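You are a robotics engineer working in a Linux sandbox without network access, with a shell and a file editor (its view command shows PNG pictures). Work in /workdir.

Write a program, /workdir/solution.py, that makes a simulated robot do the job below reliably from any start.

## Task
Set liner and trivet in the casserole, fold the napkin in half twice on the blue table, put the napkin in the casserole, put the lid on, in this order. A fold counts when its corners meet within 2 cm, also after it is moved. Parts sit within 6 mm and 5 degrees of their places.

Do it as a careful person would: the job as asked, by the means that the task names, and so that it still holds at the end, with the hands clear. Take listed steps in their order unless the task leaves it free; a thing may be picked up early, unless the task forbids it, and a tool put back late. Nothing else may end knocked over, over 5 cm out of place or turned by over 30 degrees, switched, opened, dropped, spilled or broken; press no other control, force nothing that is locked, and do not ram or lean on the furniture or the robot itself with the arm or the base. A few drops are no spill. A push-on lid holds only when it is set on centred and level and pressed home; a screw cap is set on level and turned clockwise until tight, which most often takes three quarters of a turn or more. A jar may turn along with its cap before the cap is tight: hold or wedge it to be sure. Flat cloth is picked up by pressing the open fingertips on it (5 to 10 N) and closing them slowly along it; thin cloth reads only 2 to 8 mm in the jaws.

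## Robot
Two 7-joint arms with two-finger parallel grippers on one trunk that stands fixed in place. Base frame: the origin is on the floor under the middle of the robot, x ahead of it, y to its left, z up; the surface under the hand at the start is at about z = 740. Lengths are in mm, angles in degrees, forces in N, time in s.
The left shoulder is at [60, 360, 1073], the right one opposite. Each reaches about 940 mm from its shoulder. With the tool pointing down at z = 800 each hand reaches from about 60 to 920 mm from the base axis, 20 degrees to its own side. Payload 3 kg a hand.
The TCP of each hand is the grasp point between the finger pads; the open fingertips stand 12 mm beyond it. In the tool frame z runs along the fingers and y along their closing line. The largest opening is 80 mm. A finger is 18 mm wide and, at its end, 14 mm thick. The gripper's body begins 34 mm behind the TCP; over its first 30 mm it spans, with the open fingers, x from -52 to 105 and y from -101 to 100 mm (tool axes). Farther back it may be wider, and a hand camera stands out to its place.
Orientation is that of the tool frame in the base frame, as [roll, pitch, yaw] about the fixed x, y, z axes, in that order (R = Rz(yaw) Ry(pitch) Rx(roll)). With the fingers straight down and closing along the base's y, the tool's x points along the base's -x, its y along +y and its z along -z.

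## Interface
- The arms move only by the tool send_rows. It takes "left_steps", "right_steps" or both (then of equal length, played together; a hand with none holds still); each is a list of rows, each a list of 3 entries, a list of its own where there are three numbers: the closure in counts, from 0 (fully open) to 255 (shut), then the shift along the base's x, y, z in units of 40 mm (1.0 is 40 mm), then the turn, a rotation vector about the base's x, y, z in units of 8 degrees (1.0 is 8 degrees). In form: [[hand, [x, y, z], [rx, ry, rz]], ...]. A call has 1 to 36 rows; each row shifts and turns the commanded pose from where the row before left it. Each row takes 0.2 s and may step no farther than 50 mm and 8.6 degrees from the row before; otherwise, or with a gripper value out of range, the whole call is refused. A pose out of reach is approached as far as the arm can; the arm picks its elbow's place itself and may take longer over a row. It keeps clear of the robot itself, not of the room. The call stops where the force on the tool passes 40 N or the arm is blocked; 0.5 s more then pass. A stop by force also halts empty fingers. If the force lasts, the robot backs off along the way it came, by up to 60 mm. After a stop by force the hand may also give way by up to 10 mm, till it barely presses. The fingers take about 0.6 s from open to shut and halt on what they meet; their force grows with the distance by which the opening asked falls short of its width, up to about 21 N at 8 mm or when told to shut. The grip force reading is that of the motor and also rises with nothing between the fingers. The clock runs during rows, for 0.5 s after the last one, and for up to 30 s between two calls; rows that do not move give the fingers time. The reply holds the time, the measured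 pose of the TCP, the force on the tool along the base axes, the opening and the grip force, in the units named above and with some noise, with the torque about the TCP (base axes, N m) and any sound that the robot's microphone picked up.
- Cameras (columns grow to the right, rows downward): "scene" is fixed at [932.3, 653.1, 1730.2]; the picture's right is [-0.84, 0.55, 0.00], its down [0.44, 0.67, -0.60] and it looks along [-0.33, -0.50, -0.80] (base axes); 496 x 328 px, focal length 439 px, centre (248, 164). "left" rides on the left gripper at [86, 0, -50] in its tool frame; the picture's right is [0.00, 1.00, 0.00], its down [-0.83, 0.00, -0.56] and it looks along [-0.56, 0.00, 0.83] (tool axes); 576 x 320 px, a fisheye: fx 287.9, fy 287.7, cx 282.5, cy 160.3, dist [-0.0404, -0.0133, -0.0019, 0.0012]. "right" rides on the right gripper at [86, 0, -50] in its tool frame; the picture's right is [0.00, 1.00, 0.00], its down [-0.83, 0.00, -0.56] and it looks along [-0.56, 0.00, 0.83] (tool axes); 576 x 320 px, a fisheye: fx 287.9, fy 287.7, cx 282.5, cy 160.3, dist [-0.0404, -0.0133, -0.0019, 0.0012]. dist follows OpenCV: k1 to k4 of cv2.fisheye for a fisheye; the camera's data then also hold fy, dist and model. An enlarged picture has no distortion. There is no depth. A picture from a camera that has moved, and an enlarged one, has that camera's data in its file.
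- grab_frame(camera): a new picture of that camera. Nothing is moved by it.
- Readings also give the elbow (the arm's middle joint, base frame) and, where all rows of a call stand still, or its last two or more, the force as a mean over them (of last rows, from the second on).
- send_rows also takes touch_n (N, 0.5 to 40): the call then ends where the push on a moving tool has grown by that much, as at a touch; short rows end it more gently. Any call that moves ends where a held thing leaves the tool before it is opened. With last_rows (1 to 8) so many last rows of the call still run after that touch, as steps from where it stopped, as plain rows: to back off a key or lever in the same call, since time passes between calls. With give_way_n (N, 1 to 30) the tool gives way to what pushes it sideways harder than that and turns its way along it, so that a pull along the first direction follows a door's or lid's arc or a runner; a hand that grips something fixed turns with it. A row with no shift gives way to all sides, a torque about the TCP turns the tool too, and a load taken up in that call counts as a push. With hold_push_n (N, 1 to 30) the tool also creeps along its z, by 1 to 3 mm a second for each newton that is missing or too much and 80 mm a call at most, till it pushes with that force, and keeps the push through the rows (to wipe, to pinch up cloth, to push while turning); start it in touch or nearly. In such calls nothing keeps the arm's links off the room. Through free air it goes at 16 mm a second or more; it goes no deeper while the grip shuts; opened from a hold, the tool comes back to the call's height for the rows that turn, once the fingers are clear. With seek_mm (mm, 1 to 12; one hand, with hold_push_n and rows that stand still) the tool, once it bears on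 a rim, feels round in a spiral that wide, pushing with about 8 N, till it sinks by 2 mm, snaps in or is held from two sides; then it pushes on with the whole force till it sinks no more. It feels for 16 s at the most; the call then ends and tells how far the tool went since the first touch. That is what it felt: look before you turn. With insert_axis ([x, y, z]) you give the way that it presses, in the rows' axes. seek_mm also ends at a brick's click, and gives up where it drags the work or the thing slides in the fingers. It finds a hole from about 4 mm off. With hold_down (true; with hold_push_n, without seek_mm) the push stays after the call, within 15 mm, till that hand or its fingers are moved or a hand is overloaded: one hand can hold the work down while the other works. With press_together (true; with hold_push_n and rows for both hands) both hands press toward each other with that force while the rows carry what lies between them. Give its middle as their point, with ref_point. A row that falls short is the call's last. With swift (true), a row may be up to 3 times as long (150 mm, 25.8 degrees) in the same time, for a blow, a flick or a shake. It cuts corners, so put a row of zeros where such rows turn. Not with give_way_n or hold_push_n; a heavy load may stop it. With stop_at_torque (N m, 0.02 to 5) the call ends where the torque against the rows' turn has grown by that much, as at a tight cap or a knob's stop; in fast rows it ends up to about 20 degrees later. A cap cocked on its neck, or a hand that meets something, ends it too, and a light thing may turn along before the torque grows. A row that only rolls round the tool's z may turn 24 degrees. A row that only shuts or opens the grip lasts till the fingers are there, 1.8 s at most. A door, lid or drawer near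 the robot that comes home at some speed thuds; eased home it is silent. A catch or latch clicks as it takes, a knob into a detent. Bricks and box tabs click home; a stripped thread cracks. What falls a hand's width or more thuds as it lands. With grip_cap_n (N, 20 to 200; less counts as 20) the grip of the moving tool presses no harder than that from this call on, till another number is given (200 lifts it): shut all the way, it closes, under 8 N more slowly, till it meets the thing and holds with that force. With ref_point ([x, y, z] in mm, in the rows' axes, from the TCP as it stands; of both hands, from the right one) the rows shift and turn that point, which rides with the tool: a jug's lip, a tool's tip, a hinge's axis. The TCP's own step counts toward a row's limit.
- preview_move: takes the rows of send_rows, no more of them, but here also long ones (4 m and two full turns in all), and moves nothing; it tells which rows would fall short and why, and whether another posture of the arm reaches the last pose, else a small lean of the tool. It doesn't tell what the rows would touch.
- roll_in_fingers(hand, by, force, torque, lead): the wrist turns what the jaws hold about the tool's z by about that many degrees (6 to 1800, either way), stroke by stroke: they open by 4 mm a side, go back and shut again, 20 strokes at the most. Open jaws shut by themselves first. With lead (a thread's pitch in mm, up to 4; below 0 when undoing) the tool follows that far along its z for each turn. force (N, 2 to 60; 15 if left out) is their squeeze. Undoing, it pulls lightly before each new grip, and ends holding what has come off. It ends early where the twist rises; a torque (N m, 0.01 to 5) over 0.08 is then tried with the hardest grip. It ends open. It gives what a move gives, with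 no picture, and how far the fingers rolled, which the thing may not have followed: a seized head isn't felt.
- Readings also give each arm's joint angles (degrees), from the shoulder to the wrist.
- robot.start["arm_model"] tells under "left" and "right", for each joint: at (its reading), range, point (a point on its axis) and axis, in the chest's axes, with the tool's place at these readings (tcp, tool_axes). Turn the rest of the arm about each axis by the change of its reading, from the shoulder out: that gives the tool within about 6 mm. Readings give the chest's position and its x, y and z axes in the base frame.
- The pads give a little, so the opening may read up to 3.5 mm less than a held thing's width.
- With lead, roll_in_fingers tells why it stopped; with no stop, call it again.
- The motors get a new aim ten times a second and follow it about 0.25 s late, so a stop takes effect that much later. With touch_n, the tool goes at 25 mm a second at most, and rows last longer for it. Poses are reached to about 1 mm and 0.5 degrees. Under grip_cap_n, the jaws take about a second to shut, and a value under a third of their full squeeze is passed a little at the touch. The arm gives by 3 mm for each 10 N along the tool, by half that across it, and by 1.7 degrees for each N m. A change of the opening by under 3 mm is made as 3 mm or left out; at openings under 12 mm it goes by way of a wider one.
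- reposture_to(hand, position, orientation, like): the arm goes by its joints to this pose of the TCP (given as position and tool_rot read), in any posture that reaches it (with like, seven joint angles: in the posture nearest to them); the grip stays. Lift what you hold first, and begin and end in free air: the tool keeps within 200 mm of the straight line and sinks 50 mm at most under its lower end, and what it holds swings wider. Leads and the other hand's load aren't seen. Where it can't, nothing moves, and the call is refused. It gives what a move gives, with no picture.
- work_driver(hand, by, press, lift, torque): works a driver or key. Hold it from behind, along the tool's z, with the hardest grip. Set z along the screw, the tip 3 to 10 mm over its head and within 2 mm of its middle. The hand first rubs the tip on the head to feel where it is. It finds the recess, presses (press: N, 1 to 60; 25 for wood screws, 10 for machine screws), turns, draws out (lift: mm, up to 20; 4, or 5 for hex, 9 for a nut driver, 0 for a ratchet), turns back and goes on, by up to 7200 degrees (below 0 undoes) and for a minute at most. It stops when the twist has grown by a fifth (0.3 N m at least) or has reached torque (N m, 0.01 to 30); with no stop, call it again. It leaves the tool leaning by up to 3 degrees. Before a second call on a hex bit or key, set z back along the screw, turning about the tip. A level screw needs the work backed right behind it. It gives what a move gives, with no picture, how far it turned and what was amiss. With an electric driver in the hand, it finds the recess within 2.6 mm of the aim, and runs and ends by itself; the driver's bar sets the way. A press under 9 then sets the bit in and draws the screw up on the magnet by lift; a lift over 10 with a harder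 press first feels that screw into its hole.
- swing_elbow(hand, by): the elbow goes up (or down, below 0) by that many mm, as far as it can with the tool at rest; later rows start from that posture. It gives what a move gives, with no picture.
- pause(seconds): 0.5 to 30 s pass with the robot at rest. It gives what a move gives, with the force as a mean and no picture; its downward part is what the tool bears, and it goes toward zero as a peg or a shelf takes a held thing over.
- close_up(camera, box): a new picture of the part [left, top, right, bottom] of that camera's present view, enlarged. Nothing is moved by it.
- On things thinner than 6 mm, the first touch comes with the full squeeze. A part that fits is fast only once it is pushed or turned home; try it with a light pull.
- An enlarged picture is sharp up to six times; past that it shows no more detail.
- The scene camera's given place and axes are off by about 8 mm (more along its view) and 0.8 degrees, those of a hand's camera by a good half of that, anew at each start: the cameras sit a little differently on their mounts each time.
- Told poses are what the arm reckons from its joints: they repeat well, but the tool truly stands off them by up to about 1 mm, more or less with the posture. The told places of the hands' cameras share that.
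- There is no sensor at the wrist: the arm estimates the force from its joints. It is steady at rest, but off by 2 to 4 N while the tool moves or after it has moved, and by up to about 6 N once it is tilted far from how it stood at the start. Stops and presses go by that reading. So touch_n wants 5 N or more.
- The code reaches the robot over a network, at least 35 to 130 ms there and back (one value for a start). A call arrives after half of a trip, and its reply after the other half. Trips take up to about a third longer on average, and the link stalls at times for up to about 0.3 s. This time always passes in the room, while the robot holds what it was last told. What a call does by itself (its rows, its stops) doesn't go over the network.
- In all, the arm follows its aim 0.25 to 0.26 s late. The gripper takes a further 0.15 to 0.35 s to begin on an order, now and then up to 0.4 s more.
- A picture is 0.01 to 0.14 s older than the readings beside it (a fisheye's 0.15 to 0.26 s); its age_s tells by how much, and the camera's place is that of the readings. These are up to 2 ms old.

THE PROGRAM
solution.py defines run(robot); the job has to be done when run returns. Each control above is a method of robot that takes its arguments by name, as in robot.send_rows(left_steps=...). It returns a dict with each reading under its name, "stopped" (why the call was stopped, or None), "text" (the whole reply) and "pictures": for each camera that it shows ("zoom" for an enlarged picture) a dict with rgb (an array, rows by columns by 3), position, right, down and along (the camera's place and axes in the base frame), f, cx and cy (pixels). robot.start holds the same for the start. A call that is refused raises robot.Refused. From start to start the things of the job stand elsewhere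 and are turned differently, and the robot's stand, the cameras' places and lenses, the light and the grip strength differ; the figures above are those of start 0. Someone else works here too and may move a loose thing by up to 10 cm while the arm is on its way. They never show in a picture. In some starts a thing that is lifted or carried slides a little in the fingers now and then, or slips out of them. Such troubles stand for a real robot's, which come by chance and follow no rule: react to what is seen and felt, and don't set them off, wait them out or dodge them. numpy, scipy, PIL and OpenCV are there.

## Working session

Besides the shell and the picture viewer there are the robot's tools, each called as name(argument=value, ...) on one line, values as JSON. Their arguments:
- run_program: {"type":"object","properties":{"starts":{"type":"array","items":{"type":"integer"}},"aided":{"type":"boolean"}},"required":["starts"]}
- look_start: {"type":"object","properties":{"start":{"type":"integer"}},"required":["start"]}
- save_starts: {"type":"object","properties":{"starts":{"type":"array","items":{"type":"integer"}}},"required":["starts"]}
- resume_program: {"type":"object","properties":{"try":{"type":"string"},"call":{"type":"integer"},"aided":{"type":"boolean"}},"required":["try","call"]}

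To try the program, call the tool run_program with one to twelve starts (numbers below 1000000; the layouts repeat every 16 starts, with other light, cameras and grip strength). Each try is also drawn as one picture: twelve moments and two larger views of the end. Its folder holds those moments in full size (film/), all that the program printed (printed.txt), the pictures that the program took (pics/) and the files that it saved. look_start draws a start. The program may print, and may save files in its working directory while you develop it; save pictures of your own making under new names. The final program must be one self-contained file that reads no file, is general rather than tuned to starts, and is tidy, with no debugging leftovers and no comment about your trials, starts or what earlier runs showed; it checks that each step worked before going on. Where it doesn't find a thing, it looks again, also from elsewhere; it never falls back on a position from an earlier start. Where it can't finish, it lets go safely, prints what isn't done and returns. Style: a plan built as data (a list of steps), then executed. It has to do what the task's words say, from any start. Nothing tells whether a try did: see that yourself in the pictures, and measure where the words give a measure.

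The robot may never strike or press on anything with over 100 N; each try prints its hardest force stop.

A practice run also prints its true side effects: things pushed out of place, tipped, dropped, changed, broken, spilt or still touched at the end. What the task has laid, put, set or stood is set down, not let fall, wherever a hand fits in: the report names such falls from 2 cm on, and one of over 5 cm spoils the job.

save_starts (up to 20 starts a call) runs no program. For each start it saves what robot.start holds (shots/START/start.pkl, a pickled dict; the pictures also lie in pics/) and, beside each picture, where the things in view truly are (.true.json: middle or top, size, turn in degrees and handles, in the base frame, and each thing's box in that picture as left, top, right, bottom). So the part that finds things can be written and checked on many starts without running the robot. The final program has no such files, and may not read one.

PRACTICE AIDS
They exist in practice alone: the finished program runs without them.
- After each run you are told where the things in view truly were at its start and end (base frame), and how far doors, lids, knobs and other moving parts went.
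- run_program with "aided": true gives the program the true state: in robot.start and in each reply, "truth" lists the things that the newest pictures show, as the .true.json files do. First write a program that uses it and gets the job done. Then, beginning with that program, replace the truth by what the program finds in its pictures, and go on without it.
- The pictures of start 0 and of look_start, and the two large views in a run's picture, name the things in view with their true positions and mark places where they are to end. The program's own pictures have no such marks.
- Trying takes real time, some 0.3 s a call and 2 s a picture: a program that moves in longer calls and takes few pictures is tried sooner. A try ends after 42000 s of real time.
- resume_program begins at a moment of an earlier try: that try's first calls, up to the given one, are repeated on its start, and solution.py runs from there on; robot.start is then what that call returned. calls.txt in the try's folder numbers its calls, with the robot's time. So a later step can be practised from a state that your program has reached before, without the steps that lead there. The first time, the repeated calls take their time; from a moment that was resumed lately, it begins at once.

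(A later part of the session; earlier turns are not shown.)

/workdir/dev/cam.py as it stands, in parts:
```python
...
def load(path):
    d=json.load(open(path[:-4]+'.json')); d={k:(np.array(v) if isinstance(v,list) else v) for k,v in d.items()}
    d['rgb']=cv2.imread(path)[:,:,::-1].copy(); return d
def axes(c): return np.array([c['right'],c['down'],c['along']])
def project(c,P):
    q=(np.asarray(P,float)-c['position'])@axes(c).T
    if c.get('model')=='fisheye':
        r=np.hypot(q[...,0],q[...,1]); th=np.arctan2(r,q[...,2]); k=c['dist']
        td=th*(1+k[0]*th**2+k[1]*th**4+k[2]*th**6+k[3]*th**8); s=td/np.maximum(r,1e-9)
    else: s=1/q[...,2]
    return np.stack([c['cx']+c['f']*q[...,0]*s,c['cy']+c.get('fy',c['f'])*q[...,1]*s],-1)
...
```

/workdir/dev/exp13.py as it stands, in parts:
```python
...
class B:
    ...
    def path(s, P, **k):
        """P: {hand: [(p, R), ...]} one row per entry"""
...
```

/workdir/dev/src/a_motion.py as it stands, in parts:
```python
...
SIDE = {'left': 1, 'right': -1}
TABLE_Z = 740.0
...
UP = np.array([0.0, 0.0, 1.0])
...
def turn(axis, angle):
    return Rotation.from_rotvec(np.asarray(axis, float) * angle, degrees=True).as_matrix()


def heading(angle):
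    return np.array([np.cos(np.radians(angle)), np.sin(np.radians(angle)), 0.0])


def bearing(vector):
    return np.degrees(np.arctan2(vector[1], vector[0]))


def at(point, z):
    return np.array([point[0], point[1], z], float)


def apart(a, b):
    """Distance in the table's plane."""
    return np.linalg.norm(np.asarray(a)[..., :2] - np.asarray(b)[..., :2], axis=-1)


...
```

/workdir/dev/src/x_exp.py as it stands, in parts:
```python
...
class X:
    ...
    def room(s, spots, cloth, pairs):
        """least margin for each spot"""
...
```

```bash
cd /workdir/dev; cat > src/b_vision.py <<'E'


# ---------------------------------------------------------------- pictures

TABLE_COLOUR = np.array([0.72, 0.86, 1.0])
CLOTH_Z = TABLE_Z + 2


def colour_gains(rgb):
    """Gains that give the table, the bluest large area of a picture, its usual colour."""
    pixels = cv2.GaussianBlur(rgb, (0, 0), 1.5).reshape(-1, 3).astype(float)
    pixels = pixels[pixels.min(1) > 25]
    warmth = pixels[:, 0] / pixels[:, 2]
    table = np.median(pixels[warmth < np.percentile(warmth, 30)], axis=0)
    return TABLE_COLOUR / table * table[2]


def mounted(picture, mount):
    """The camera's place and axes, corrected by a shift and a turn in its own axes."""
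    told = np.array([picture['right'], picture['down'], picture['along']], float)
    return picture['position'] + mount[:3] @ told, turn(mount[3:], 1) @ told


class View:
    """A hand camera's picture, sorted by colour, that can be read at points of the room."""

    def __init__(self, picture, gains, mount):
        self.picture = picture
        self.eye, self.axes = mounted(picture, mount)
        rgb = cv2.GaussianBlur(picture['rgb'].astype(np.float32), (0, 0), 0.6) * gains
        red, green, blue = np.moveaxis(rgb, -1, 0) + 2
        self.area = {'red': red > 1.4 * green,
                     'yellow': (green - blue > 0.13 * (red + green + blue)) & (red < 1.4 * green),
                     'steel': (red > 0.87 * blue) & (red < 1.25 * green) & (green < 1.25 * blue),
                     'blue': red < 0.85 * blue}
        self.contrast = {'red': red - 1.15 * green, 'steel': rgb.min(-1)}

    def read(self, image, points):
        """The values of image where the points appear in it; NaN for those out of view."""
        lens = self.picture
        x, y, z = np.moveaxis((points - self.eye) @ self.axes.T, -1, 0)
        side = np.hypot(x, y) + 1e-9
        angle = np.arctan2(side, z)
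        bent = angle * np.polyval([*lens['dist'][::-1], 1], angle ** 2) / side
        where = [lens['cy'] + lens['fy'] * bent * y - 0.5, lens['cx'] + lens['f'] * bent * x - 0.5]
        values = ndimage.map_coordinates(image.astype(np.float32), where, order=1, cval=np.nan)
        return np.where(angle < np.radians(62), values, np.nan)


def grid(centre, half, step):
    """A level square of points."""
    span = np.arange(-half, half + step / 2, step)
    return centre + np.stack(np.meshgrid(span, span, 0.0, indexing='ij'), -1)[:, :, 0]


def meet(eye, rays, point, normal=UP):
    """Where rays from eye meet a plane."""
    return eye + rays * ((point - eye) @ normal / (rays @ normal))[..., None]


def swing(a, b):
    """The smallest turn that takes the direction a to the direction b."""
    axis = np.cross(a, b)
    sine = np.linalg.norm(axis)
    return turn(axis / (sine + 1e-12), np.degrees(np.arctan2(sine, a @ b)))


# ---------------------------------------------------------------- round things

Part = namedtuple('Part', 'name colour radius height')
CASSEROLE = Part('casserole', 'red', 124.0, 56.0)
LINER = Part('liner', 'steel', 116.0, 54.0)
TRIVET = Part('trivet', 'steel', 105.0, 20.0)
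LID = Part('lid', 'red', 120.0, 10.0)


class Ring(namedtuple('Ring', 'centre normal', defaults=[UP])):
    """The pose of a part's rim."""

    @property
    def tilt(self):
        return np.degrees(np.arccos(min(self.normal[2], 1)))

    def spokes(self, count):
        angles = np.linspace(0, 2 * np.pi, count, endpoint=False)
        return np.column_stack([np.cos(angles), np.sin(angles), 0 * angles]) @ swing(UP, self.normal).T


def match_outline(view, part, guess, reach):
    """The ring near guess at which the part's colour ends best, and the share of it that does."""
    step = max(reach / 55, 2)
    centres = grid(guess.centre, reach, step).reshape(-1, 1, 3)
    spokes, area = guess.spokes(36), view.area[part.colour]
    inside = view.read(area, centres + spokes * (part.radius - 1.5 - step / 2))
    outside = centres + spokes * (part.radius + 2 + step / 2)
    beyond = np.fmin(view.read(area, outside), view.read(area, outside - guess.normal * part.height))
    ends = inside * (1 - beyond)
    share = np.nansum(ends, 1) / np.maximum(np.isfinite(ends).sum(1), 20)
    share = ndimage.gaussian_filter(share.reshape(2 * [int(np.sqrt(len(share)))]), 0.5).ravel()
    return guess._replace(centre=centres[share.argmax(), 0]), share.max()


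def fit_rim(view, part, ring, level=True):
    """Fits the ring to the rim's edge; also gives the share of the rim that lies on an edge."""
    for span in (6, 4, 2.5, 2.5):
        spokes, radii = ring.spokes(180), part.radius + np.arange(-span - 2, span + 2.1, 0.2)
        profile = view.read(view.contrast[part.colour], ring.centre + spokes[:, None] * radii[:, None])
        drop = -ndimage.gaussian_filter1d(profile, 3, axis=1, order=1)[:, 9:-9] / 0.2
        drop = np.nan_to_num(drop)
        peak = drop.argmax(1)
        found = (drop.max(1) > 3) & (peak > 0) & (peak < drop.shape[1] - 1)
        if found.sum() < 30:
            return ring, 0.0
        rays = (ring.centre + spokes * radii[peak + 9, None] - view.eye)[found]

        def moved(x):
            x = np.r_[x, 0, 0, 0]
            return Ring(ring.centre + x[:3], turn([x[3], x[4], 0], 1) @ ring.normal)

        def misfit(x):
            centre, normal = moved(x)
            return np.linalg.norm(meet(view.eye, rays, centre, normal) - centre, axis=1) - part.radius

        fit = least_squares(misfit, np.zeros(2 if level else 5), loss='cauchy', f_scale=span / 5, diff_step=None)
        ring = moved(fit.x)
    return ring, (np.abs(fit.fun) < 1.2).sum() / len(spokes)


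# ---------------------------------------------------------------- cloth

def cloth_area(view, near, reach, step):
    """A level grid, and its largest patch of yellow with the stripes between."""
    points = grid(near, reach, step)
    yellow = ndimage.binary_opening(view.read(view.area['yellow'], points) > 0.5, np.ones((3, 3)))
    labels, count = ndimage.label(ndimage.maximum_filter(yellow, int(28 / step)))
    if count == 0:
        return points, yellow
    return points, yellow & (labels == np.bincount(labels[yellow]).argmax())


def cloth_corners(view, near):
    """The four corners of the cloth's outline, anticlockwise, or None."""
    points, cloth = cloth_area(view, near, 260, 0.8)
    if cloth.sum() * 0.8 ** 2 < 4000:
        return None
    points = points[cloth]
    box = cv2.boxPoints(cv2.minAreaRect(points[:, :2].astype(np.float32)))
    along = bearing(box[1] - box[0])
    corners = []
    for quarter in range(4):
        out = points @ heading(along + 45 + 90 * quarter)
        corners.append(points[out > out.max() - 1.5].mean(0) + heading(along + 45 + 90 * quarter) * 1.5)
    return np.array(corners)


def check_middles(view, near):
    """The middles of the yellow checks of the flat napkin, the largest check first."""
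    points, cloth = cloth_area(view, near, 230, 0.8)
    labels, count = ndimage.label(cloth)
    checks = sorted((points[labels == k + 1] for k in range(count)), key=len, reverse=True)
    return np.array([check.mean(0) for check in checks if len(check) > 100]).reshape(-1, 3)


def fit_mount(views, near):
    """The camera's mount error under which all views put the napkin's checks at the same places.

    Also gives by how much they still disagree.
    """
    seen = [check_middles(view, near) for view in views]
    if min(map(len, seen)) < 12:
        return np.zeros(6), np.inf
    pattern = max(seen, key=len)
    rays = np.full((len(views), len(pattern), 3), np.nan)
    for row, view, middles in zip(rays, views, seen):
        gaps = apart((middles - middles[0])[:, None], pattern - pattern[0])
        close = gaps.min(1) < 8
        row[gaps.argmin(1)[close]] = (middles[close] - view.eye) @ view.axes.T
    usable = np.isfinite(rays[..., 0])

    def scatter(mount):
        cameras = [mounted(view.picture, mount) for view in views]
        places = np.array([meet(eye, row @ axes, near) for row, (eye, axes) in zip(rays, cameras)])
        return (places - np.nanmean(places, 0))[usable][:, :2].ravel()

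    fit = least_squares(scatter, np.zeros(6), loss='soft_l1', f_scale=0.4)
    return fit.x, np.percentile(np.abs(fit.fun), 85)
E
cat > lib.py <<'E'
import json,cv2,numpy as np,glob,time
src=''.join(open('/workdir/dev/src/'+f).read() for f in ('a_motion.py','b_vision.py'))
exec(src)
from cam import load,project
np.set_printoptions(precision=1,suppress=True,linewidth=200)
def V(path,mount=np.zeros(6),gains=None):
    p=load(path)
    if gains is None:
        first=sorted(glob.glob(path.rsplit('/',1)[0]+'/*_'+path.rsplit('_',1)[1]))[0]; gains=colour_gains(load(first)['rgb'])
    return View(p,gains,np.array(mount,float))
def draw(v,pts,col,im=None,S=2):
    if im is None: im=cv2.resize(v.picture['rgb'][:,:,::-1],None,fx=S,fy=S,interpolation=cv2.INTER_CUBIC)
    c=dict(v.picture,position=v.eye,right=v.axes[0],down=v.axes[1],along=v.axes[2])
    for u in project(c,pts): cv2.circle(im,(int(u[0]*S),int(u[1]*S)),1,col,-1)
    return im
E
cat > t1.py <<'E'
from lib import *
N={'casserole':CASSEROLE,'steel liner':LINER,'steel trivet':TRIVET,'casserole lid':LID}
for s in range(16):
  T={}
  for f in glob.glob(f'../shots/{s}/pics/*.true.json'):
    T.update({t['name']:t for t in json.load(open(f))['things'] if 'centre' in t})
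  o=[]
  for h in ('left','right'):
    v=V(f'../shots/{s}/pics/000_{h}.png')
    for n,p in N.items():
        t0=time.time(); r,sc=match_outline(v,p,Ring(np.array([700,SIDE[h]*200,740+p.height])),440)
        e=apart(r.centre,T[n]['centre'])
        o.append('%s %.2f%s'%(p.name[:3],sc,'' if e<25 else '!'))
  print(s,*o,'%.2f'%(time.time()-t0))
E
python3 t1.py
```

```text
0 cas 0.86 lin 0.54! tri 0.82 lid 0.84 cas 0.83 lin 0.74 tri 0.46! lid 0.67 0.13
1 cas 0.55! lin 0.43! tri 0.60 lid 0.73 cas 0.72 lin 0.63 tri 0.38! lid 0.71 0.12
2 cas 0.69 lin 0.55! tri 0.84 lid 0.71 cas 0.82 lin 0.81 tri 0.37! lid 0.67 0.13
3 cas 0.87 lin 0.58! tri 0.83 lid 0.72 cas 0.79 lin 0.78 tri 0.37! lid 0.68 0.14
4 cas 0.92 lin 0.46! tri 0.82 lid 0.78 cas 0.72 lin 0.86 tri 0.36! lid 0.74 0.13
5 cas 0.92 lin 0.58! tri 0.80 lid 0.70 cas 0.81 lin 0.74 tri 0.34! lid 0.68 0.13
6 cas 0.92 lin 0.39! tri 0.70 lid 0.85 cas 0.82 lin 0.80 tri 0.36! lid 0.71 0.13
7 cas 0.82 lin 0.45! tri 0.72 lid 0.65 cas 0.83 lin 0.88 tri 0.41! lid 0.69 0.13
8 cas 0.65 lin 0.57! tri 0.80 lid 0.84 cas 0.69 lin 0.66 tri 0.45! lid 0.85 0.12
9 cas 0.87 lin 0.50! tri 0.82 lid 0.62! cas 0.81 lin 0.72 tri 0.45! lid 0.83 0.14
10 cas 0.68 lin 0.48! tri 0.83 lid 0.75 cas 0.75 lin 0.64 tri 0.35! lid 0.72 0.13
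11 cas 0.54 lin 0.55! tri 0.80 lid 0.83 cas 0.84 lin 0.78 tri 0.33! lid 0.71 0.14
12 cas 0.86 lin 0.51! tri 0.85 lid 0.83 cas 0.74 lin 0.82 tri 0.42! lid 0.76 0.13
13 cas 0.92 lin 0.39! tri 0.82 lid 0.86 cas 0.82 lin 0.67 tri 0.37! lid 0.69 0.13
14 cas 0.90 lin 0.51! tri 0.83 lid 0.68 cas 0.71 lin 0.86 tri 0.36! lid 0.84 0.12
15 cas 0.83 lin 0.47! tri 0.82 lid 0.70 cas 0.52 lin 0.54 tri 0.51! lid 0.83 0.13
```

```bash
cd /workdir/dev; python3 - <<'E'
s=open('src/b_vision.py').read()
s=s.replace("""    return guess._replace(centre=centres[share.argmax(), 0]), share.max()
""","""    best = guess._replace(centre=centres[share.argmax(), 0])
    return match_outline(view, part, best, 3 * step) if step > 2 else (best, share.max())
""")
open('src/b_vision.py','w').write(s)
E
python3 t1.py
cat > t2.py <<'E'
from lib import *
ims=[]
for run in ('017_start3','017_start7','016_start3','016_start7'):
  P='../runs/'+run+'/pics/'; fs=sorted(glob.glob(P+'*_right.png'))
  print(run,[f[-13:-10] for f in fs]); 
  T={t['name']:t for t in json.load(open(f'../shots/{run[-1]}/pics/000_scene.true.json'))['things'] if 'centre' in t}
  vs=[V(f) for f in fs[1:6]]; near=at(T['napkin']['centre'],742)
  print([len(check_middles(v,near)) for v in vs])
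  k=at(T['casserole']['centre'],796)
  for v in vs:
    r,sc=match_outline(v,CASSEROLE,Ring(k),110); r2,su=fit_rim(v,CASSEROLE,r); r3,su3=fit_rim(v,CASSEROLE,r,False); print('  ',round(sc,2),r2.centre-k,round(su,2),r3.centre-k,round(r3.tilt,1),round(su3,2))
E
python3 t2.py
```

```text
0 cas 0.92 lin 0.57! tri 0.61 lid 0.72 cas 0.94 lin 0.79 tri 0.42! lid 0.62 0.14
1 cas 0.52! lin 0.44! tri 0.55 lid 0.61 cas 0.81 lin 0.72 tri 0.36! lid 0.78 0.12
2 cas 0.74 lin 0.54! tri 0.92 lid 0.79 cas 0.94 lin 0.81 tri 0.39! lid 0.66 0.14
3 cas 0.94 lin 0.59! tri 0.91 lid 0.82 cas 0.84 lin 0.91 tri 0.34! lid 0.56 0.13
4 cas 0.94 lin 0.51! tri 0.87 lid 0.82 cas 0.82 lin 0.84 tri 0.32! lid 0.73 0.14
5 cas 0.95 lin 0.57! tri 0.91 lid 0.74 cas 0.81 lin 0.82 tri 0.30! lid 0.71 0.13
6 cas 0.96 lin 0.42! tri 0.51 lid 0.84 cas 0.85 lin 0.97 tri 0.36! lid 0.75 0.14
7 cas 0.81 lin 0.48! tri 0.83 lid 0.64 cas 0.90 lin 0.96 tri 0.42! lid 0.76 0.14
8 cas 0.90 lin 0.58! tri 0.78 lid 0.85 cas 0.72 lin 0.72 tri 0.42! lid 0.70 0.13
9 cas 0.87 lin 0.54! tri 0.80 lid 0.55 cas 0.97 lin 0.72 tri 0.48! lid 0.87 0.13
10 cas 0.74 lin 0.52! tri 0.77 lid 0.57 cas 0.57 lin 0.68 tri 0.36! lid 0.47 0.13
11 cas 0.58 lin 0.58! tri 0.81 lid 0.88 cas 0.95 lin 0.86 tri 0.30! lid 0.77 0.14
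12 cas 0.85 lin 0.51! tri 0.94 lid 0.90 cas 0.81 lin 0.92 tri 0.43! lid 0.78 0.15
13 cas 0.96 lin 0.43! tri 0.91 lid 0.93 cas 0.98 lin 0.68 tri 0.37! lid 0.72 0.13
14 cas 0.94 lin 0.48! tri 0.74 lid 0.57 cas 0.83 lin 0.92 tri 0.31! lid 0.86 0.12
15 cas 0.83 lin 0.50! tri 0.89 lid 0.74 cas 0.64 lin 0.62 tri 0.43! lid 0.93 0.14
017_start3 ['000', '006', '009', '013', '016', '020', '023', '027', '052', '086', '091', '093', '102']
[25, 15, 25, 24, 3]
   0.89 [1.6 2.1 0. ] 0.5 [-0.9  1.1  3.5] 2.8 1.0
   0.9 [-1.   1.2  0. ] 0.54 [-2.9 -0.7  3.2] 2.4 1.0
   0.9 [-2.  -0.9  0. ] 0.56 [-3.1 -3.2  3.2] 2.7 1.0
   0.7 [-2.7 -6.5  0. ] 0.41 [-1.  -1.3  3.4] 0.9 0.81
   0.59 [-0.6  1.   0. ] 0.41 [-0.9  1.7  4.1] 0.7 0.88
017_start7 ['000', '006', '009', '013', '016', '020', '023', '027', '052', '086', '091', '094', '102', '151']
[15, 15, 25, 26, 2]
   0.92 [-3.1 -1.5  0. ] 0.99 [-5.  -3.1 -0.9] 3.3 1.0
   0.92 [-3.  -1.7  0. ] 0.98 [-5.3 -3.  -1.2] 3.4 1.0
   0.92 [ 1.2 -2.5  0. ] 1.0 [-1.8 -4.5 -0.8] 4.6 1.0
   0.97 [ 1.7 -2.3  0. ] 0.78 [ 1.5 -1.7 -1.1] 1.0 0.79
   0.88 [-2.6 -1.4  0. ] 0.93 [-1.7 -1.4 -0.7] 1.0 0.93
016_start3 ['000', '004', '007', '009', '011', '014', '016', '019', '024', '026', '029', '032', '037']
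[25, 15, 25, 24, 4]
   0.88 [2.2 3.1 0. ] 0.49 [3.3 5.9 4. ] 3.0 1.0
   0.91 [-1.5  1.   0. ] 0.52 [-3.5 -0.7  3.2] 2.5 1.0
   0.93 [-1. -3.  0.] 0.64 [-3.6 -3.7  2.7] 3.1 1.0
   0.64 [-2.7 -5.6  0. ] 0.39 [-0.7 -0.6  3.9] 0.7 0.82
   0.58 [-1.4  1.6  0. ] 0.4 [-1.4  2.4  3.9] 0.7 0.88
016_start7 ['000', '005', '007', '009', '012', '014', '017', '019', '024', '027', '030', '033', '039']
[15, 15, 25, 26, 2]
   0.93 [-2.2 -1.6  0. ] 1.0 [-4.2 -2.7 -0.6] 2.9 1.0
   0.93 [-3.2 -1.8  0. ] 0.99 [-5.2 -3.  -0.9] 3.0 1.0
   0.91 [ 0.8 -2.6  0. ] 0.98 [-1.9 -4.4 -1. ] 4.4 1.0
   0.96 [ 1.6 -2.6  0. ] 0.79 [ 1.4 -1.8 -1. ] 1.0 0.79
   0.86 [-2.5 -1.5  0. ] 0.93 [-1.6 -1.4 -0.9] 0.9 0.93
```

```bash
cd /workdir/dev; sed -i 's/np.zeros(2 if level else 5), loss=.cauchy., f_scale=span \/ 5, diff_step=None)/np.zeros(3 if level else 5), loss='"'cauchy'"', f_scale=span \/ 5)/; s/x = np.r_\[x, 0, 0, 0\]/x = np.r_[x, 0, 0]/' src/b_vision.py
cat > t2.py <<'E'
from lib import *
np.set_printoptions(precision=2)
M={}
for run in ('017_start3','016_start3','017_start7','016_start7'):
  P='../runs/'+run+'/pics/'; fs=sorted(glob.glob(P+'*_right.png'))
  T={t['name']:t for t in json.load(open(f'../shots/{run[-1]}/pics/000_scene.true.json'))['things'] if 'centre' in t}
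  near=at(T['napkin']['centre'],742)
  vs=[V(f) for f in [fs[1],fs[3],fs[4],fs[0]]]
  if run[-1]=='7': vs=vs[1:]
  m,res=fit_mount(vs,near); print(run,m,res,[len(check_middles(v,near)) for v in vs])
  k=at(T['casserole']['centre'],796)
  for f in fs[1:6]:
    v=V(f,m)
    r,sc=match_outline(v,CASSEROLE,Ring(k),110); r2,su=fit_rim(v,CASSEROLE,r); print('  ',round(sc,2),r2.centre-k,round(su,2),end='')
  print()
E
python3 t2.py
```

```text
017_start3 [-0.04  0.71  4.42 -0.28  0.37  0.27] 0.3676698018065934 [25, 25, 24, 25]
   0.96 [-0.22  0.36 -0.89] 1.0   0.93 [ 0.51  0.45 -1.32] 1.0   0.93 [-0.14  0.65 -1.26] 1.0   0.93 [-0.4   0.   -0.97] 0.81   0.81 [-0.1   0.65 -0.76] 0.88
016_start3 [ 0.63 -1.14  3.37 -0.08  0.6  -0.29] 1.1904932354460656 [25, 25, 24, 25]
   0.95 [-0.03  1.39  0.2 ] 1.0   0.95 [ 0.37 -0.16 -0.34] 1.0   0.94 [ 0.32  0.64 -1.04] 1.0   0.92 [-0.17  0.81 -0.49] 0.82   0.81 [-0.17  1.19 -0.27] 0.89
017_start7 [-0.11  0.52  1.58  0.2   0.39 -0.09] 0.26598914554603825 [25, 26, 25]
   0.86 [-0.42  0.54 -2.79] 1.0   0.85 [-0.26  0.33 -3.01] 1.0   0.86 [-0.22  0.44 -2.74] 1.0   0.82 [ 0.02 -0.19 -2.69] 0.78   0.74 [-0.48  0.58 -1.98] 0.92
016_start7 [-0.57  1.51  1.58  0.13  0.28  0.18] 0.35603680513782765 [25, 26, 25]
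   0.84 [ 0.31  1.01 -2.34] 1.0   0.88 [-0.56  0.74 -2.61] 1.0   0.86 [-1.06  0.49 -2.73] 1.0   0.88 [-0.12 -0.17 -2.16] 0.79   0.72 [-0.6   0.84 -2.04] 0.93
```

```bash
cd /workdir/dev; python3 - <<'E'
s=open('src/b_vision.py').read()
s=s.replace('''    """The camera's place and axes, corrected by a shift and a turn in its own axes."""''','''    """The camera's place and axes; mount is a shift, a turn and a change of focal length in %."""''')
s=s.replace("turn(mount[3:], 1) @ told","turn(mount[3:6], 1) @ told")
s=s.replace("""        self.eye, self.axes = mounted(picture, mount)
""","""        self.eye, self.axes = mounted(picture, mount)
        self.zoom = 1 + mount[6] / 100
""")
s=s.replace("bent = angle * np.polyval","bent = self.zoom * angle * np.polyval")
s=s.replace("return np.zeros(6), np.inf","return np.zeros(7), np.inf").replace("least_squares(scatter, np.zeros(6)","least_squares(scatter, np.zeros(7)")
s=s.replace("""    usable = np.isfinite(rays[..., 0])
""","""    usable = np.isfinite(rays[..., 0])
    side = np.linalg.norm(rays[..., :2], axis=-1, keepdims=True)
    angles = np.arctan2(side, rays[..., 2:])
""")
s=s.replace("""        cameras = [mounted(view.picture, mount) for view in views]
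        places = np.array([meet(eye, row @ axes, near) for row, (eye, axes) in zip(rays, cameras)])
""","""        cameras = [mounted(view.picture, mount) for view in views]
        true = np.concatenate([rays[..., :2], side / np.tan(angles / (1 + mount[6] / 100))], -1)
        places = np.array([meet(eye, row @ axes, near) for row, (eye, axes) in zip(true, cameras)])
""")
open('src/b_vision.py','w').write(s)
E
sed -i 's/mount=np.zeros(6)/mount=np.zeros(7)/; s/c=dict(v.picture,position=v.eye,/c=dict(v.picture,f=v.picture["f"]*v.zoom,fy=v.picture["fy"]*v.zoom,position=v.eye,/' lib.py; python3 t2.py
cat > t3.py <<'E'
from lib import *
np.set_printoptions(precision=2)
for run in ('017_start3','017_start7'):
  P='../runs/'+run+'/pics/'; fs=sorted(glob.glob(P+'*_left.png')); print([f[-12:-9] for f in fs])
  T={t['name']:t for t in json.load(open(f'../shots/{run[-1]}/pics/000_scene.true.json'))['things'] if 'centre' in t}
  near=at(T['napkin']['centre'],742)
  print([len(check_middles(V(f),near)) for f in fs])
E
python3 t3.py
```

```text
017_start3 [-0.08  0.75  2.89 -0.29  0.37  0.24  0.27] 0.3773340123700336 [25, 25, 24, 25]
   0.97 [-0.26  0.38 -0.36] 1.0   0.94 [ 0.49  0.4  -0.78] 1.0   0.94 [-0.1   0.62 -0.71] 1.0   0.95 [-0.42  0.07 -0.36] 0.81   0.82 [-0.06  0.58 -0.07] 0.88
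016_start3 [ 0.96 -1.18 11.55 -0.09  0.65 -0.13 -1.35] 1.0950809764048186 [25, 25, 24, 25]
   0.84 [ 0.2   1.37 -3.07] 1.0   0.84 [ 0.35  0.04 -3.58] 1.0   0.79 [ 0.13  0.69 -4.27] 1.0   0.67 [-0.06  0.46 -4.08] 0.81   0.55 [-0.52  1.59 -4.28] 0.89
017_start7 [-0.03  0.38  1.4   0.21  0.4  -0.11  0.08] 0.2611648950474432 [25, 26, 25]
   0.85 [-0.45  0.47 -2.93] 1.0   0.85 [-0.3   0.26 -3.13] 1.0   0.85 [-0.16  0.39 -2.87] 1.0   0.8 [ 0.04 -0.23 -2.84] 0.78   0.73 [-0.46  0.49 -2.06] 0.92
016_start7 [-0.48  1.36  1.33  0.14  0.29  0.15  0.1 ] 0.3336740741337863 [25, 26, 25]
   0.84 [ 0.27  0.94 -2.46] 1.0   0.87 [-0.59  0.68 -2.74] 1.0   0.86 [-0.98  0.43 -2.88] 1.0   0.87 [-0.12 -0.24 -2.3 ] 0.79   0.72 [-0.59  0.77 -2.11] 0.93
['000', '038', '042', '045', '057', '061', '065', '068', '072', '076', '107', '118', '139']
[17, 15, 15, 15, 21, 21, 9, 11, 23, 9, 25, 25, 15]
['000', '037', '042', '045', '057', '061', '065', '068', '072', '075', '107', '118', '139', '150']
[25, 15, 15, 15, 23, 22, 9, 11, 25, 9, 25, 25, 15, 14]
```

```bash
cd /workdir/dev; python3 - <<'E'
s=open('src/b_vision.py').read()
s=s.replace('''    """The camera's place and axes; mount is a shift, a turn and a change of focal length in %."""''','''    """The camera's place and axes, corrected by a shift and a turn in its own axes."""''')
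s=s.replace("turn(mount[3:6], 1) @ told","turn(mount[3:], 1) @ told")
s=s.replace("        self.zoom = 1 + mount[6] / 100\n","")
s=s.replace("bent = self.zoom * angle * np.polyval","bent = angle * np.polyval")
s=s.replace("np.zeros(7)","np.zeros(6)")
s=s.replace("""    side = np.linalg.norm(rays[..., :2], axis=-1, keepdims=True)
    angles = np.arctan2(side, rays[..., 2:])
""","")
s=s.replace("""        true = np.concatenate([rays[..., :2], side / np.tan(angles / (1 + mount[6] / 100))], -1)
""","").replace("zip(true, cameras)","zip(rays, cameras)")
a=s.index('def fit_rim'); b=s.index('# ---------------------------------------------------------------- cloth')
s=s[:a]+'''def rim_rays(view, part, ring, span):
    """Rays to the sharpest edge within span of the ring, wherever there is one."""
    spokes, radii = ring.spokes(SPOKES), part.radius + np.arange(-span - 2, span + 2.1, 0.2)
    profile = view.read(view.contrast[part.colour], ring.centre + spokes[:, None] * radii[:, None])
    drop = np.nan_to_num(-ndimage.gaussian_filter1d(profile, 3, axis=1, order=1)[:, 9:-9] / 0.2)
    peak = drop.argmax(1)
    found = (drop.max(1) > 2) & (peak > 0) & (peak < drop.shape[1] - 1)
    return (ring.centre + spokes * radii[peak + 9, None] - view.eye)[found]


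def fit_rim(views, part, ring, level=True):
    """Fits the ring to the rim's edge; also gives the share of the rim that lies on an edge.

    A level ring keeps its height; any other is free to rise and tilt.
    """
    def moved(x):
        _, dx, dy, dz, roll, pitch = np.pad(x, (0, 6 - len(x)))
        return Ring(ring.centre + [dx, dy, dz], turn([roll, pitch, 0], 1) @ ring.normal)

    def misfit(x):
        centre, normal = moved(x)
        radii = [np.linalg.norm(meet(view.eye, r, centre, normal) - centre, axis=1) for view, r in zip(views, rays)]
        return np.append(np.concatenate(radii) - part.radius - x[0], np.full(3, 0.3 * x[0]))

    for span in (7, 5, 3, 2.5):
        rays = [rim_rays(view, part, ring, span) for view in views]
        if min(map(len, rays)) < SPOKES / 6:
            return ring, 0.0
        fit = least_squares(misfit, np.zeros(3 if level else 6), loss='cauchy', f_scale=span / 5)
        ring = moved(fit.x)
    fit_rim.grow = fit.x[0]
    return ring, (np.abs(fit.fun) < 1.2).sum() / SPOKES / len(views)


'''+s[b:]
s=s.replace("LID = Part('lid', 'red', 120.0, 10.0)\n","LID = Part('lid', 'red', 120.0, 10.0)\nSPOKES = 180\n")
open('src/b_vision.py','w').write(s)
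E
sed -i 's/mount=np.zeros(7)/mount=np.zeros(6)/; s/f=v.picture\["f"\]\*v.zoom,fy=v.picture\["fy"\]\*v.zoom,//' lib.py
cat > t3.py <<'E'
from lib import *
np.set_printoptions(precision=2)
ims=[]
for run in ('017_start3','017_start7'):
  P='../runs/'+run+'/pics/'; fl=sorted(glob.glob(P+'*_left.png')); fr=sorted(glob.glob(P+'*_right.png'))
  T={t['name']:t for t in json.load(open(f'../shots/{run[-1]}/pics/000_scene.true.json'))['things'] if 'centre' in t}
  near=at(T['napkin']['centre'],742); k=at(T['casserole']['centre'],796)
  ml,res=fit_mount([V(fl[i]) for i in (4,5,8,10,1)],near); print(ml,res)
  mr,res=fit_mount([V(fr[i]) for i in (0,3,4)],near); print(mr,res)
  n12=turn([1,0,0],12)@UP
  for f,m,part,g,lev in [(fl[1],ml,LINER,Ring(at(k,891)),0),(fl[2],ml,LINER,Ring(at(k,871)),0),(fl[3],ml,LINER,Ring(at(k,819)),0),(fr[9],mr,TRIVET,Ring(at(k,861),n12),0),(fr[10],mr,TRIVET,Ring(at(k,841),n12),0),(fr[11],mr,TRIVET,Ring(at(k,795),n12),0),
     (fr[8],mr,LINER,Ring(at(k,802)),1),(fr[12],mr,TRIVET,Ring(at(k,773)),1),(fr[7],mr,LINER,Ring(at(T.get('steel liner',T['casserole'])['centre'],794)),1),(fl[9],ml,TRIVET,Ring(at(T['steel trivet']['centre'],760)),1)]:
    v=V(f,m); r,sc=match_outline(v,part,g,30); r2,su=fit_rim([v],part,r if not(lev and part is TRIVET) else g,lev); print(f[-13:],part.name,round(sc,2),r.centre-g.centre,r2.centre-g.centre,'tilt %.1f su %.2f grow %.1f'%(r2.tilt,su,fit_rim.grow))
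    if run[-1]=='3':
        im=draw(v,v.eye+rim_rays(v,part,r2,3),(0,255,0),S=1.5); ims.append(im)
cv2.imwrite('m.png',np.vstack([np.hstack(ims[i:i+2]) for i in (0,2,4,6,8)][0:5])[:,:])
E
python3 t3.py; head -14 ../runs/017_start7/printed.txt
```

```text
[ 2.89  2.14 -7.45 -0.48 -0.44 -0.  ] 2.459509775880217
[ 0.03  0.72  4.93 -0.27  0.29  0.5 ] 0.29278198327865823
/038_left.png liner 0.66 [ 0. -4.  0.] [ 0.55 -5.18 -0.63] tilt 0.5 su 0.69 grow -0.2
/042_left.png liner 0.71 [2. 0. 0.] [ 1.27 -0.39  0.6 ] tilt 0.8 su 0.64 grow -0.2
/045_left.png liner 0.72 [ 0. -2.  0.] [ 0.94 -0.58  0.53] tilt 0.5 su 0.74 grow -0.2
086_right.png trivet 0.5 [  0. -30.   0.] [  -0.81 -299.9   263.32] tilt 16.9 su 0.00 grow -0.2
091_right.png trivet 0.55 [  2. -24.   0.] [  -1.22 -300.67  284.46] tilt 11.9 su 0.00 grow -0.2
093_right.png trivet 0.47 [-12.   2.   0.] [  -1.19 -303.81  333.88] tilt 10.8 su 0.00 grow -0.2
052_right.png liner 0.92 [0. 0. 0.] [-0.28 -0.3   0.  ] tilt 0.0 su 1.02 grow 0.2
102_right.png trivet 0.22 [-12. -20.   0.] [0.34 1.15 0.  ] tilt 0.0 su 0.92 grow -0.7
027_right.png liner 0.74 [2. 4. 0.] [1.02 1.17 0.  ] tilt 0.0 su 0.41 grow 1.6
/076_left.png trivet 0.68 [ 4. -2.  0.] [ 1.43 -1.15  0.  ] tilt 0.0 su 0.81 grow 1.6
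[-0.98  4.28 -1.81 -0.11 -0.31 -0.09] 5.909963976552182
[-0.11  0.52  1.58  0.2   0.39 -0.09] 0.26598988425388087
/037_left.png liner 0.73 [ 0. -4.  0.] [ 0.81 -1.44  1.77] tilt 0.7 su 0.75 grow -0.3
/042_left.png liner 0.72 [2. 0. 0.] [1.13 3.05 3.51] tilt 1.0 su 0.69 grow -0.3
/045_left.png liner 0.73 [2. 0. 0.] [1.16 2.55 3.41] tilt 0.8 su 0.77 grow -0.3
086_right.png trivet 0.51 [  0. -30.   0.] [  -0.78 -302.97  266.69] tilt 17.1 su 0.00 grow -0.3
091_right.png trivet 0.52 [  0. -26.   0.] [  -0.77 -300.15  285.33] tilt 9.2 su 0.00 grow -0.3
094_right.png trivet 0.44 [-14.   4.   0.] [  -0.98 -300.73  331.83] tilt 14.0 su 0.00 grow -0.3
052_right.png liner 0.77 [0. 0. 0.] [ 0.94 -0.31  0.  ] tilt 0.0 su 1.02 grow 0.0
102_right.png trivet 0.24 [30.  2.  0.] [1.23 1.85 0.  ] tilt 0.0 su 0.76 grow -0.8
027_right.png liner 0.74 [0. 4. 0.] [0.1  0.64 0.  ] tilt 0.0 su 0.47 grow 0.5
/075_left.png trivet 0.65 [4. 0. 0.] [0.14 0.3  0.  ] tilt 0.0 su 0.65 grow 2.1
VARIANT 1 {}
steel liner gripped at 782.1 2.0 29.9
 in hand [ 0. -4.  0.] 0
 touch at 808.4
  TRUE steel liner [625.0, -67.0, 793.0] tilt 0
  TRUE steel liner [625.0, -67.0, 775.0] tilt 0
  TRUE casserole [624.0, -67.0, 768.0] tilt 0
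steel trivet gripped at 757.6 2.3 30.3
 in hand [2. 2. 0.] 12
 touch at 813.3
  TRUE steel trivet [626.0, -67.0, 781.0] tilt 11
  TRUE steel trivet [626.0, -65.0, 762.0] tilt 0
  TRUE casserole [624.0, -67.0, 768.0] tilt 0
drag 25 13.491726525343893
```

View /workdir/dev/m.png

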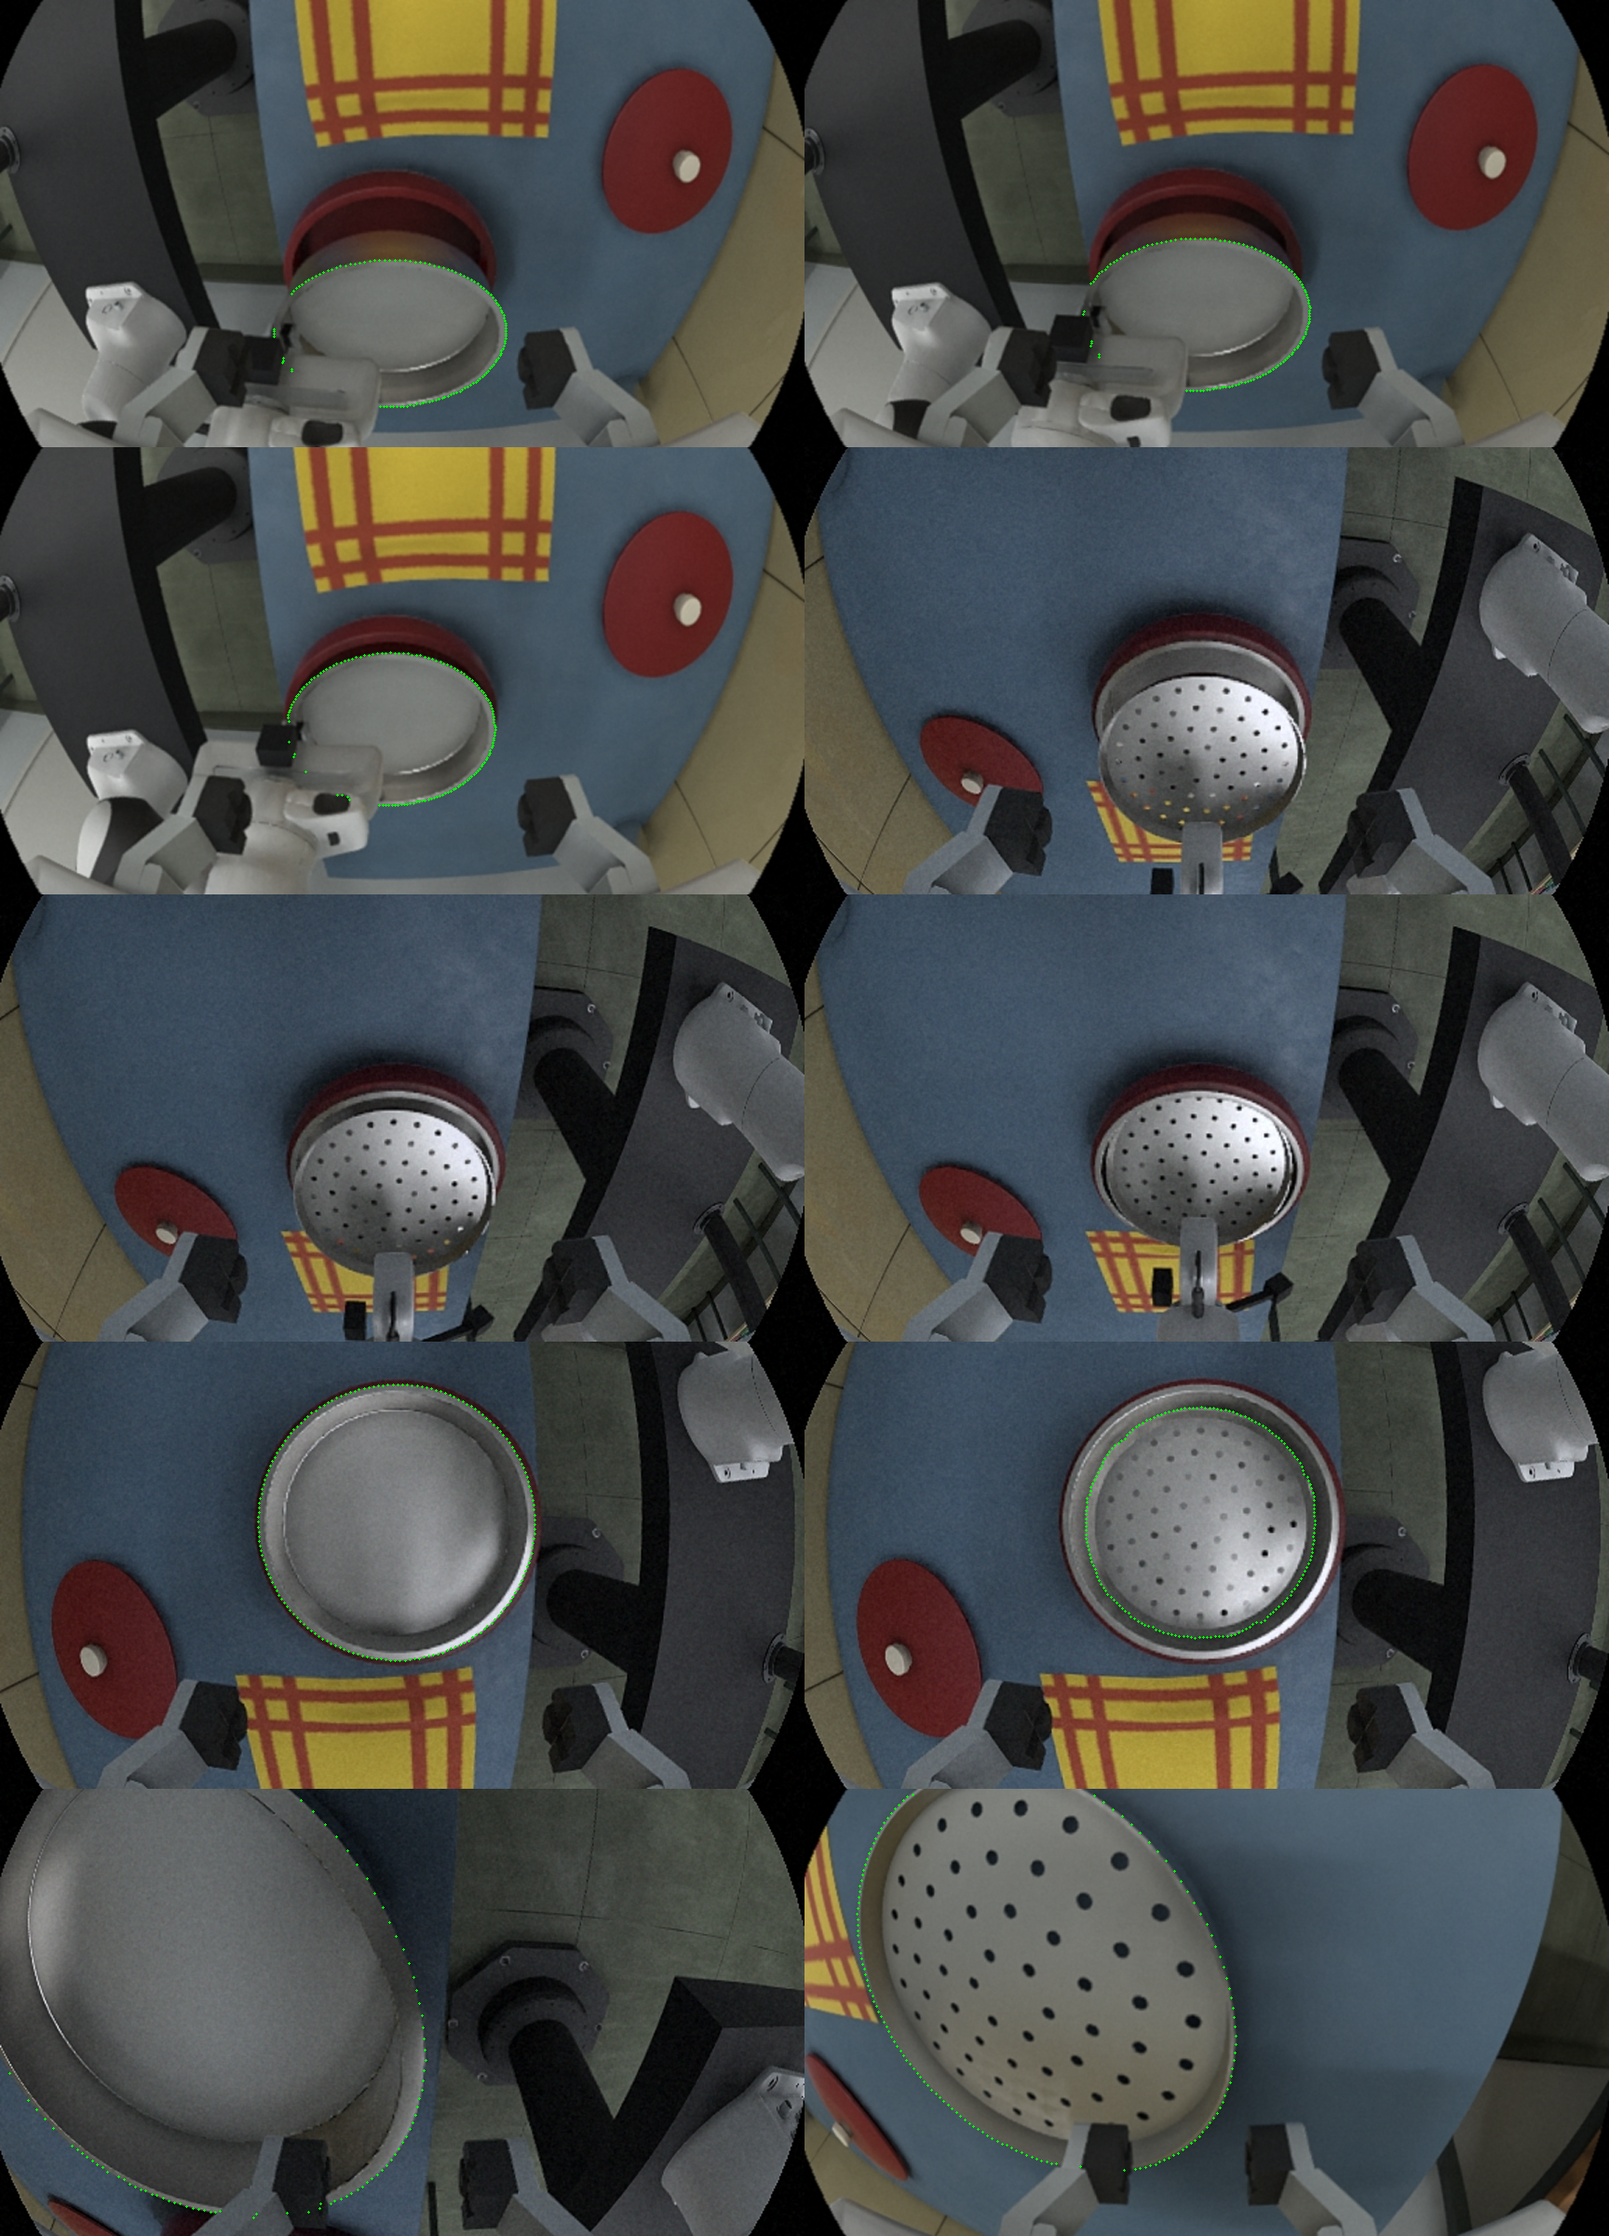

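```bash
cd /workdir/dev; python3 - <<'E'
s=open('src/b_vision.py').read()
s=s.replace("""        fit = least_squares(misfit, np.zeros(3 if level else 6), loss='cauchy', f_scale=span / 5)
""","""        most = np.array([2.5, 12, 12, 12, 8, 8])[:3 if level else 6]
        fit = least_squares(misfit, 0 * most, bounds=(-most, most), loss='cauchy', f_scale=span / 5, xtol=1e-3)
""")
s=s.replace("for span in (7, 5, 3, 2.5):","for span in (9, 6, 4, 2.5):")
s=s.replace('''# ---------------------------------------------------------------- cloth
''','''def fit_loose_rim(views, part, guess):
    """Fits a rim that may be some way off the guess in place, height and tilt."""
    shifts = [np.zeros(3)] + [12 * way * sign for way in np.eye(3) for sign in (1, -1)]
    leans = [np.eye(3)] + [turn(heading(angle), 9) for angle in range(0, 360, 90)]
    fits = []
    for lean in leans:
        for shift in shifts:
            fits.append(fit_rim(views, part, Ring(guess.centre + shift, lean @ guess.normal), level=False))
            if fits[-1][1] > 0.62:
                return fits[-1]
    return max(fits, key=lambda fit: fit[1])


# ---------------------------------------------------------------- cloth
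''')
open('src/b_vision.py','w').write(s)
E
cat > t3.py <<'E'
from lib import *
np.set_printoptions(precision=1)
ims=[]
for run in ('017_start3','017_start7'):
  P='../runs/'+run+'/pics/'; fl=sorted(glob.glob(P+'*_left.png')); fr=sorted(glob.glob(P+'*_right.png'))
  T={t['name']:t for t in json.load(open(f'../shots/{run[-1]}/pics/000_scene.true.json'))['things'] if 'centre' in t}
  near=at(T['napkin']['centre'],742); k=at(T['casserole']['centre'],796)
  ml,res=fit_mount([V(fl[i]) for i in (4,5,8,0)],near); print(ml,res)
  mr,res=fit_mount([V(fr[i]) for i in (0,3,4)],near); print(mr,res)
  n12=turn([1,0,0],12)@UP
  for f,m,part,g in [(fl[1],ml,LINER,Ring(at(k,891))),(fl[2],ml,LINER,Ring(at(k,871))),(fl[3],ml,LINER,Ring(at(k,819))),(fr[9],mr,TRIVET,Ring(at(k,861),n12)),(fr[10],mr,TRIVET,Ring(at(k,841),n12)),(fr[11],mr,TRIVET,Ring(at(k,795),n12))]:
    v=V(f,m); t0=time.time(); r2,su=fit_loose_rim([v],part,g); print(f[-13:],part.name,r2.centre-g.centre,'tilt %.1f su %.2f grow %.1f t %.1f'%(r2.tilt,su,fit_rim.grow,time.time()-t0))
    if part is TRIVET:
        im=draw(v,v.eye+rim_rays(v,part,r2,3),(0,255,0),S=2.5); ims.append(im[280:760,450:1000])
cv2.imwrite('m.png',np.vstack([np.hstack(ims[i:i+3]) for i in (0,3)]))
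E
python3 t3.py
```

```text
[ 2.9  2.  -8.  -0.4 -0.4 -0.1] 0.43345175207671827
[ 0.   0.7  4.9 -0.3  0.3  0.5] 0.29278198327865823
/038_left.png liner [ 0.1 -4.8 -0. ] tilt 0.5 su 0.69 grow -0.2 t 0.0
/042_left.png liner [ 0.9 -0.1  1.2] tilt 0.7 su 0.65 grow -0.2 t 0.0
/045_left.png liner [ 0.6 -0.1  1.4] tilt 0.6 su 0.74 grow -0.2 t 0.0
086_right.png trivet [-2.4 -0.7  2.6] tilt 13.1 su 0.77 grow -0.4 t 0.0
091_right.png trivet [ 0.2 -4.9  2.7] tilt 13.4 su 0.77 grow -0.4 t 0.0
093_right.png trivet [ -5.1 -17.2  22.5] tilt 3.3 su 0.65 grow -0.5 t 0.1
[-1.4  4.2 -2.2 -0.1 -0.3 -0.4] 1.2534527960614212
[-0.1  0.5  1.6  0.2  0.4 -0.1] 0.26598988425388087
/037_left.png liner [-0.4 -1.3  2.1] tilt 0.6 su 0.76 grow -0.3 t 0.0
/042_left.png liner [-0.1  3.4  4.1] tilt 0.8 su 0.72 grow -0.3 t 0.0
/045_left.png liner [0.1 2.7 3.8] tilt 0.7 su 0.76 grow -0.3 t 0.0
086_right.png trivet [ 1.7 -3.7  4.9] tilt 12.6 su 0.73 grow -0.3 t 0.0
091_right.png trivet [ 1.1 -5.7  4.9] tilt 12.7 su 0.75 grow -0.5 t 0.0
094_right.png trivet [  9.5 -10.    7.9] tilt 6.9 su 0.68 grow -0.6 t 0.1
```

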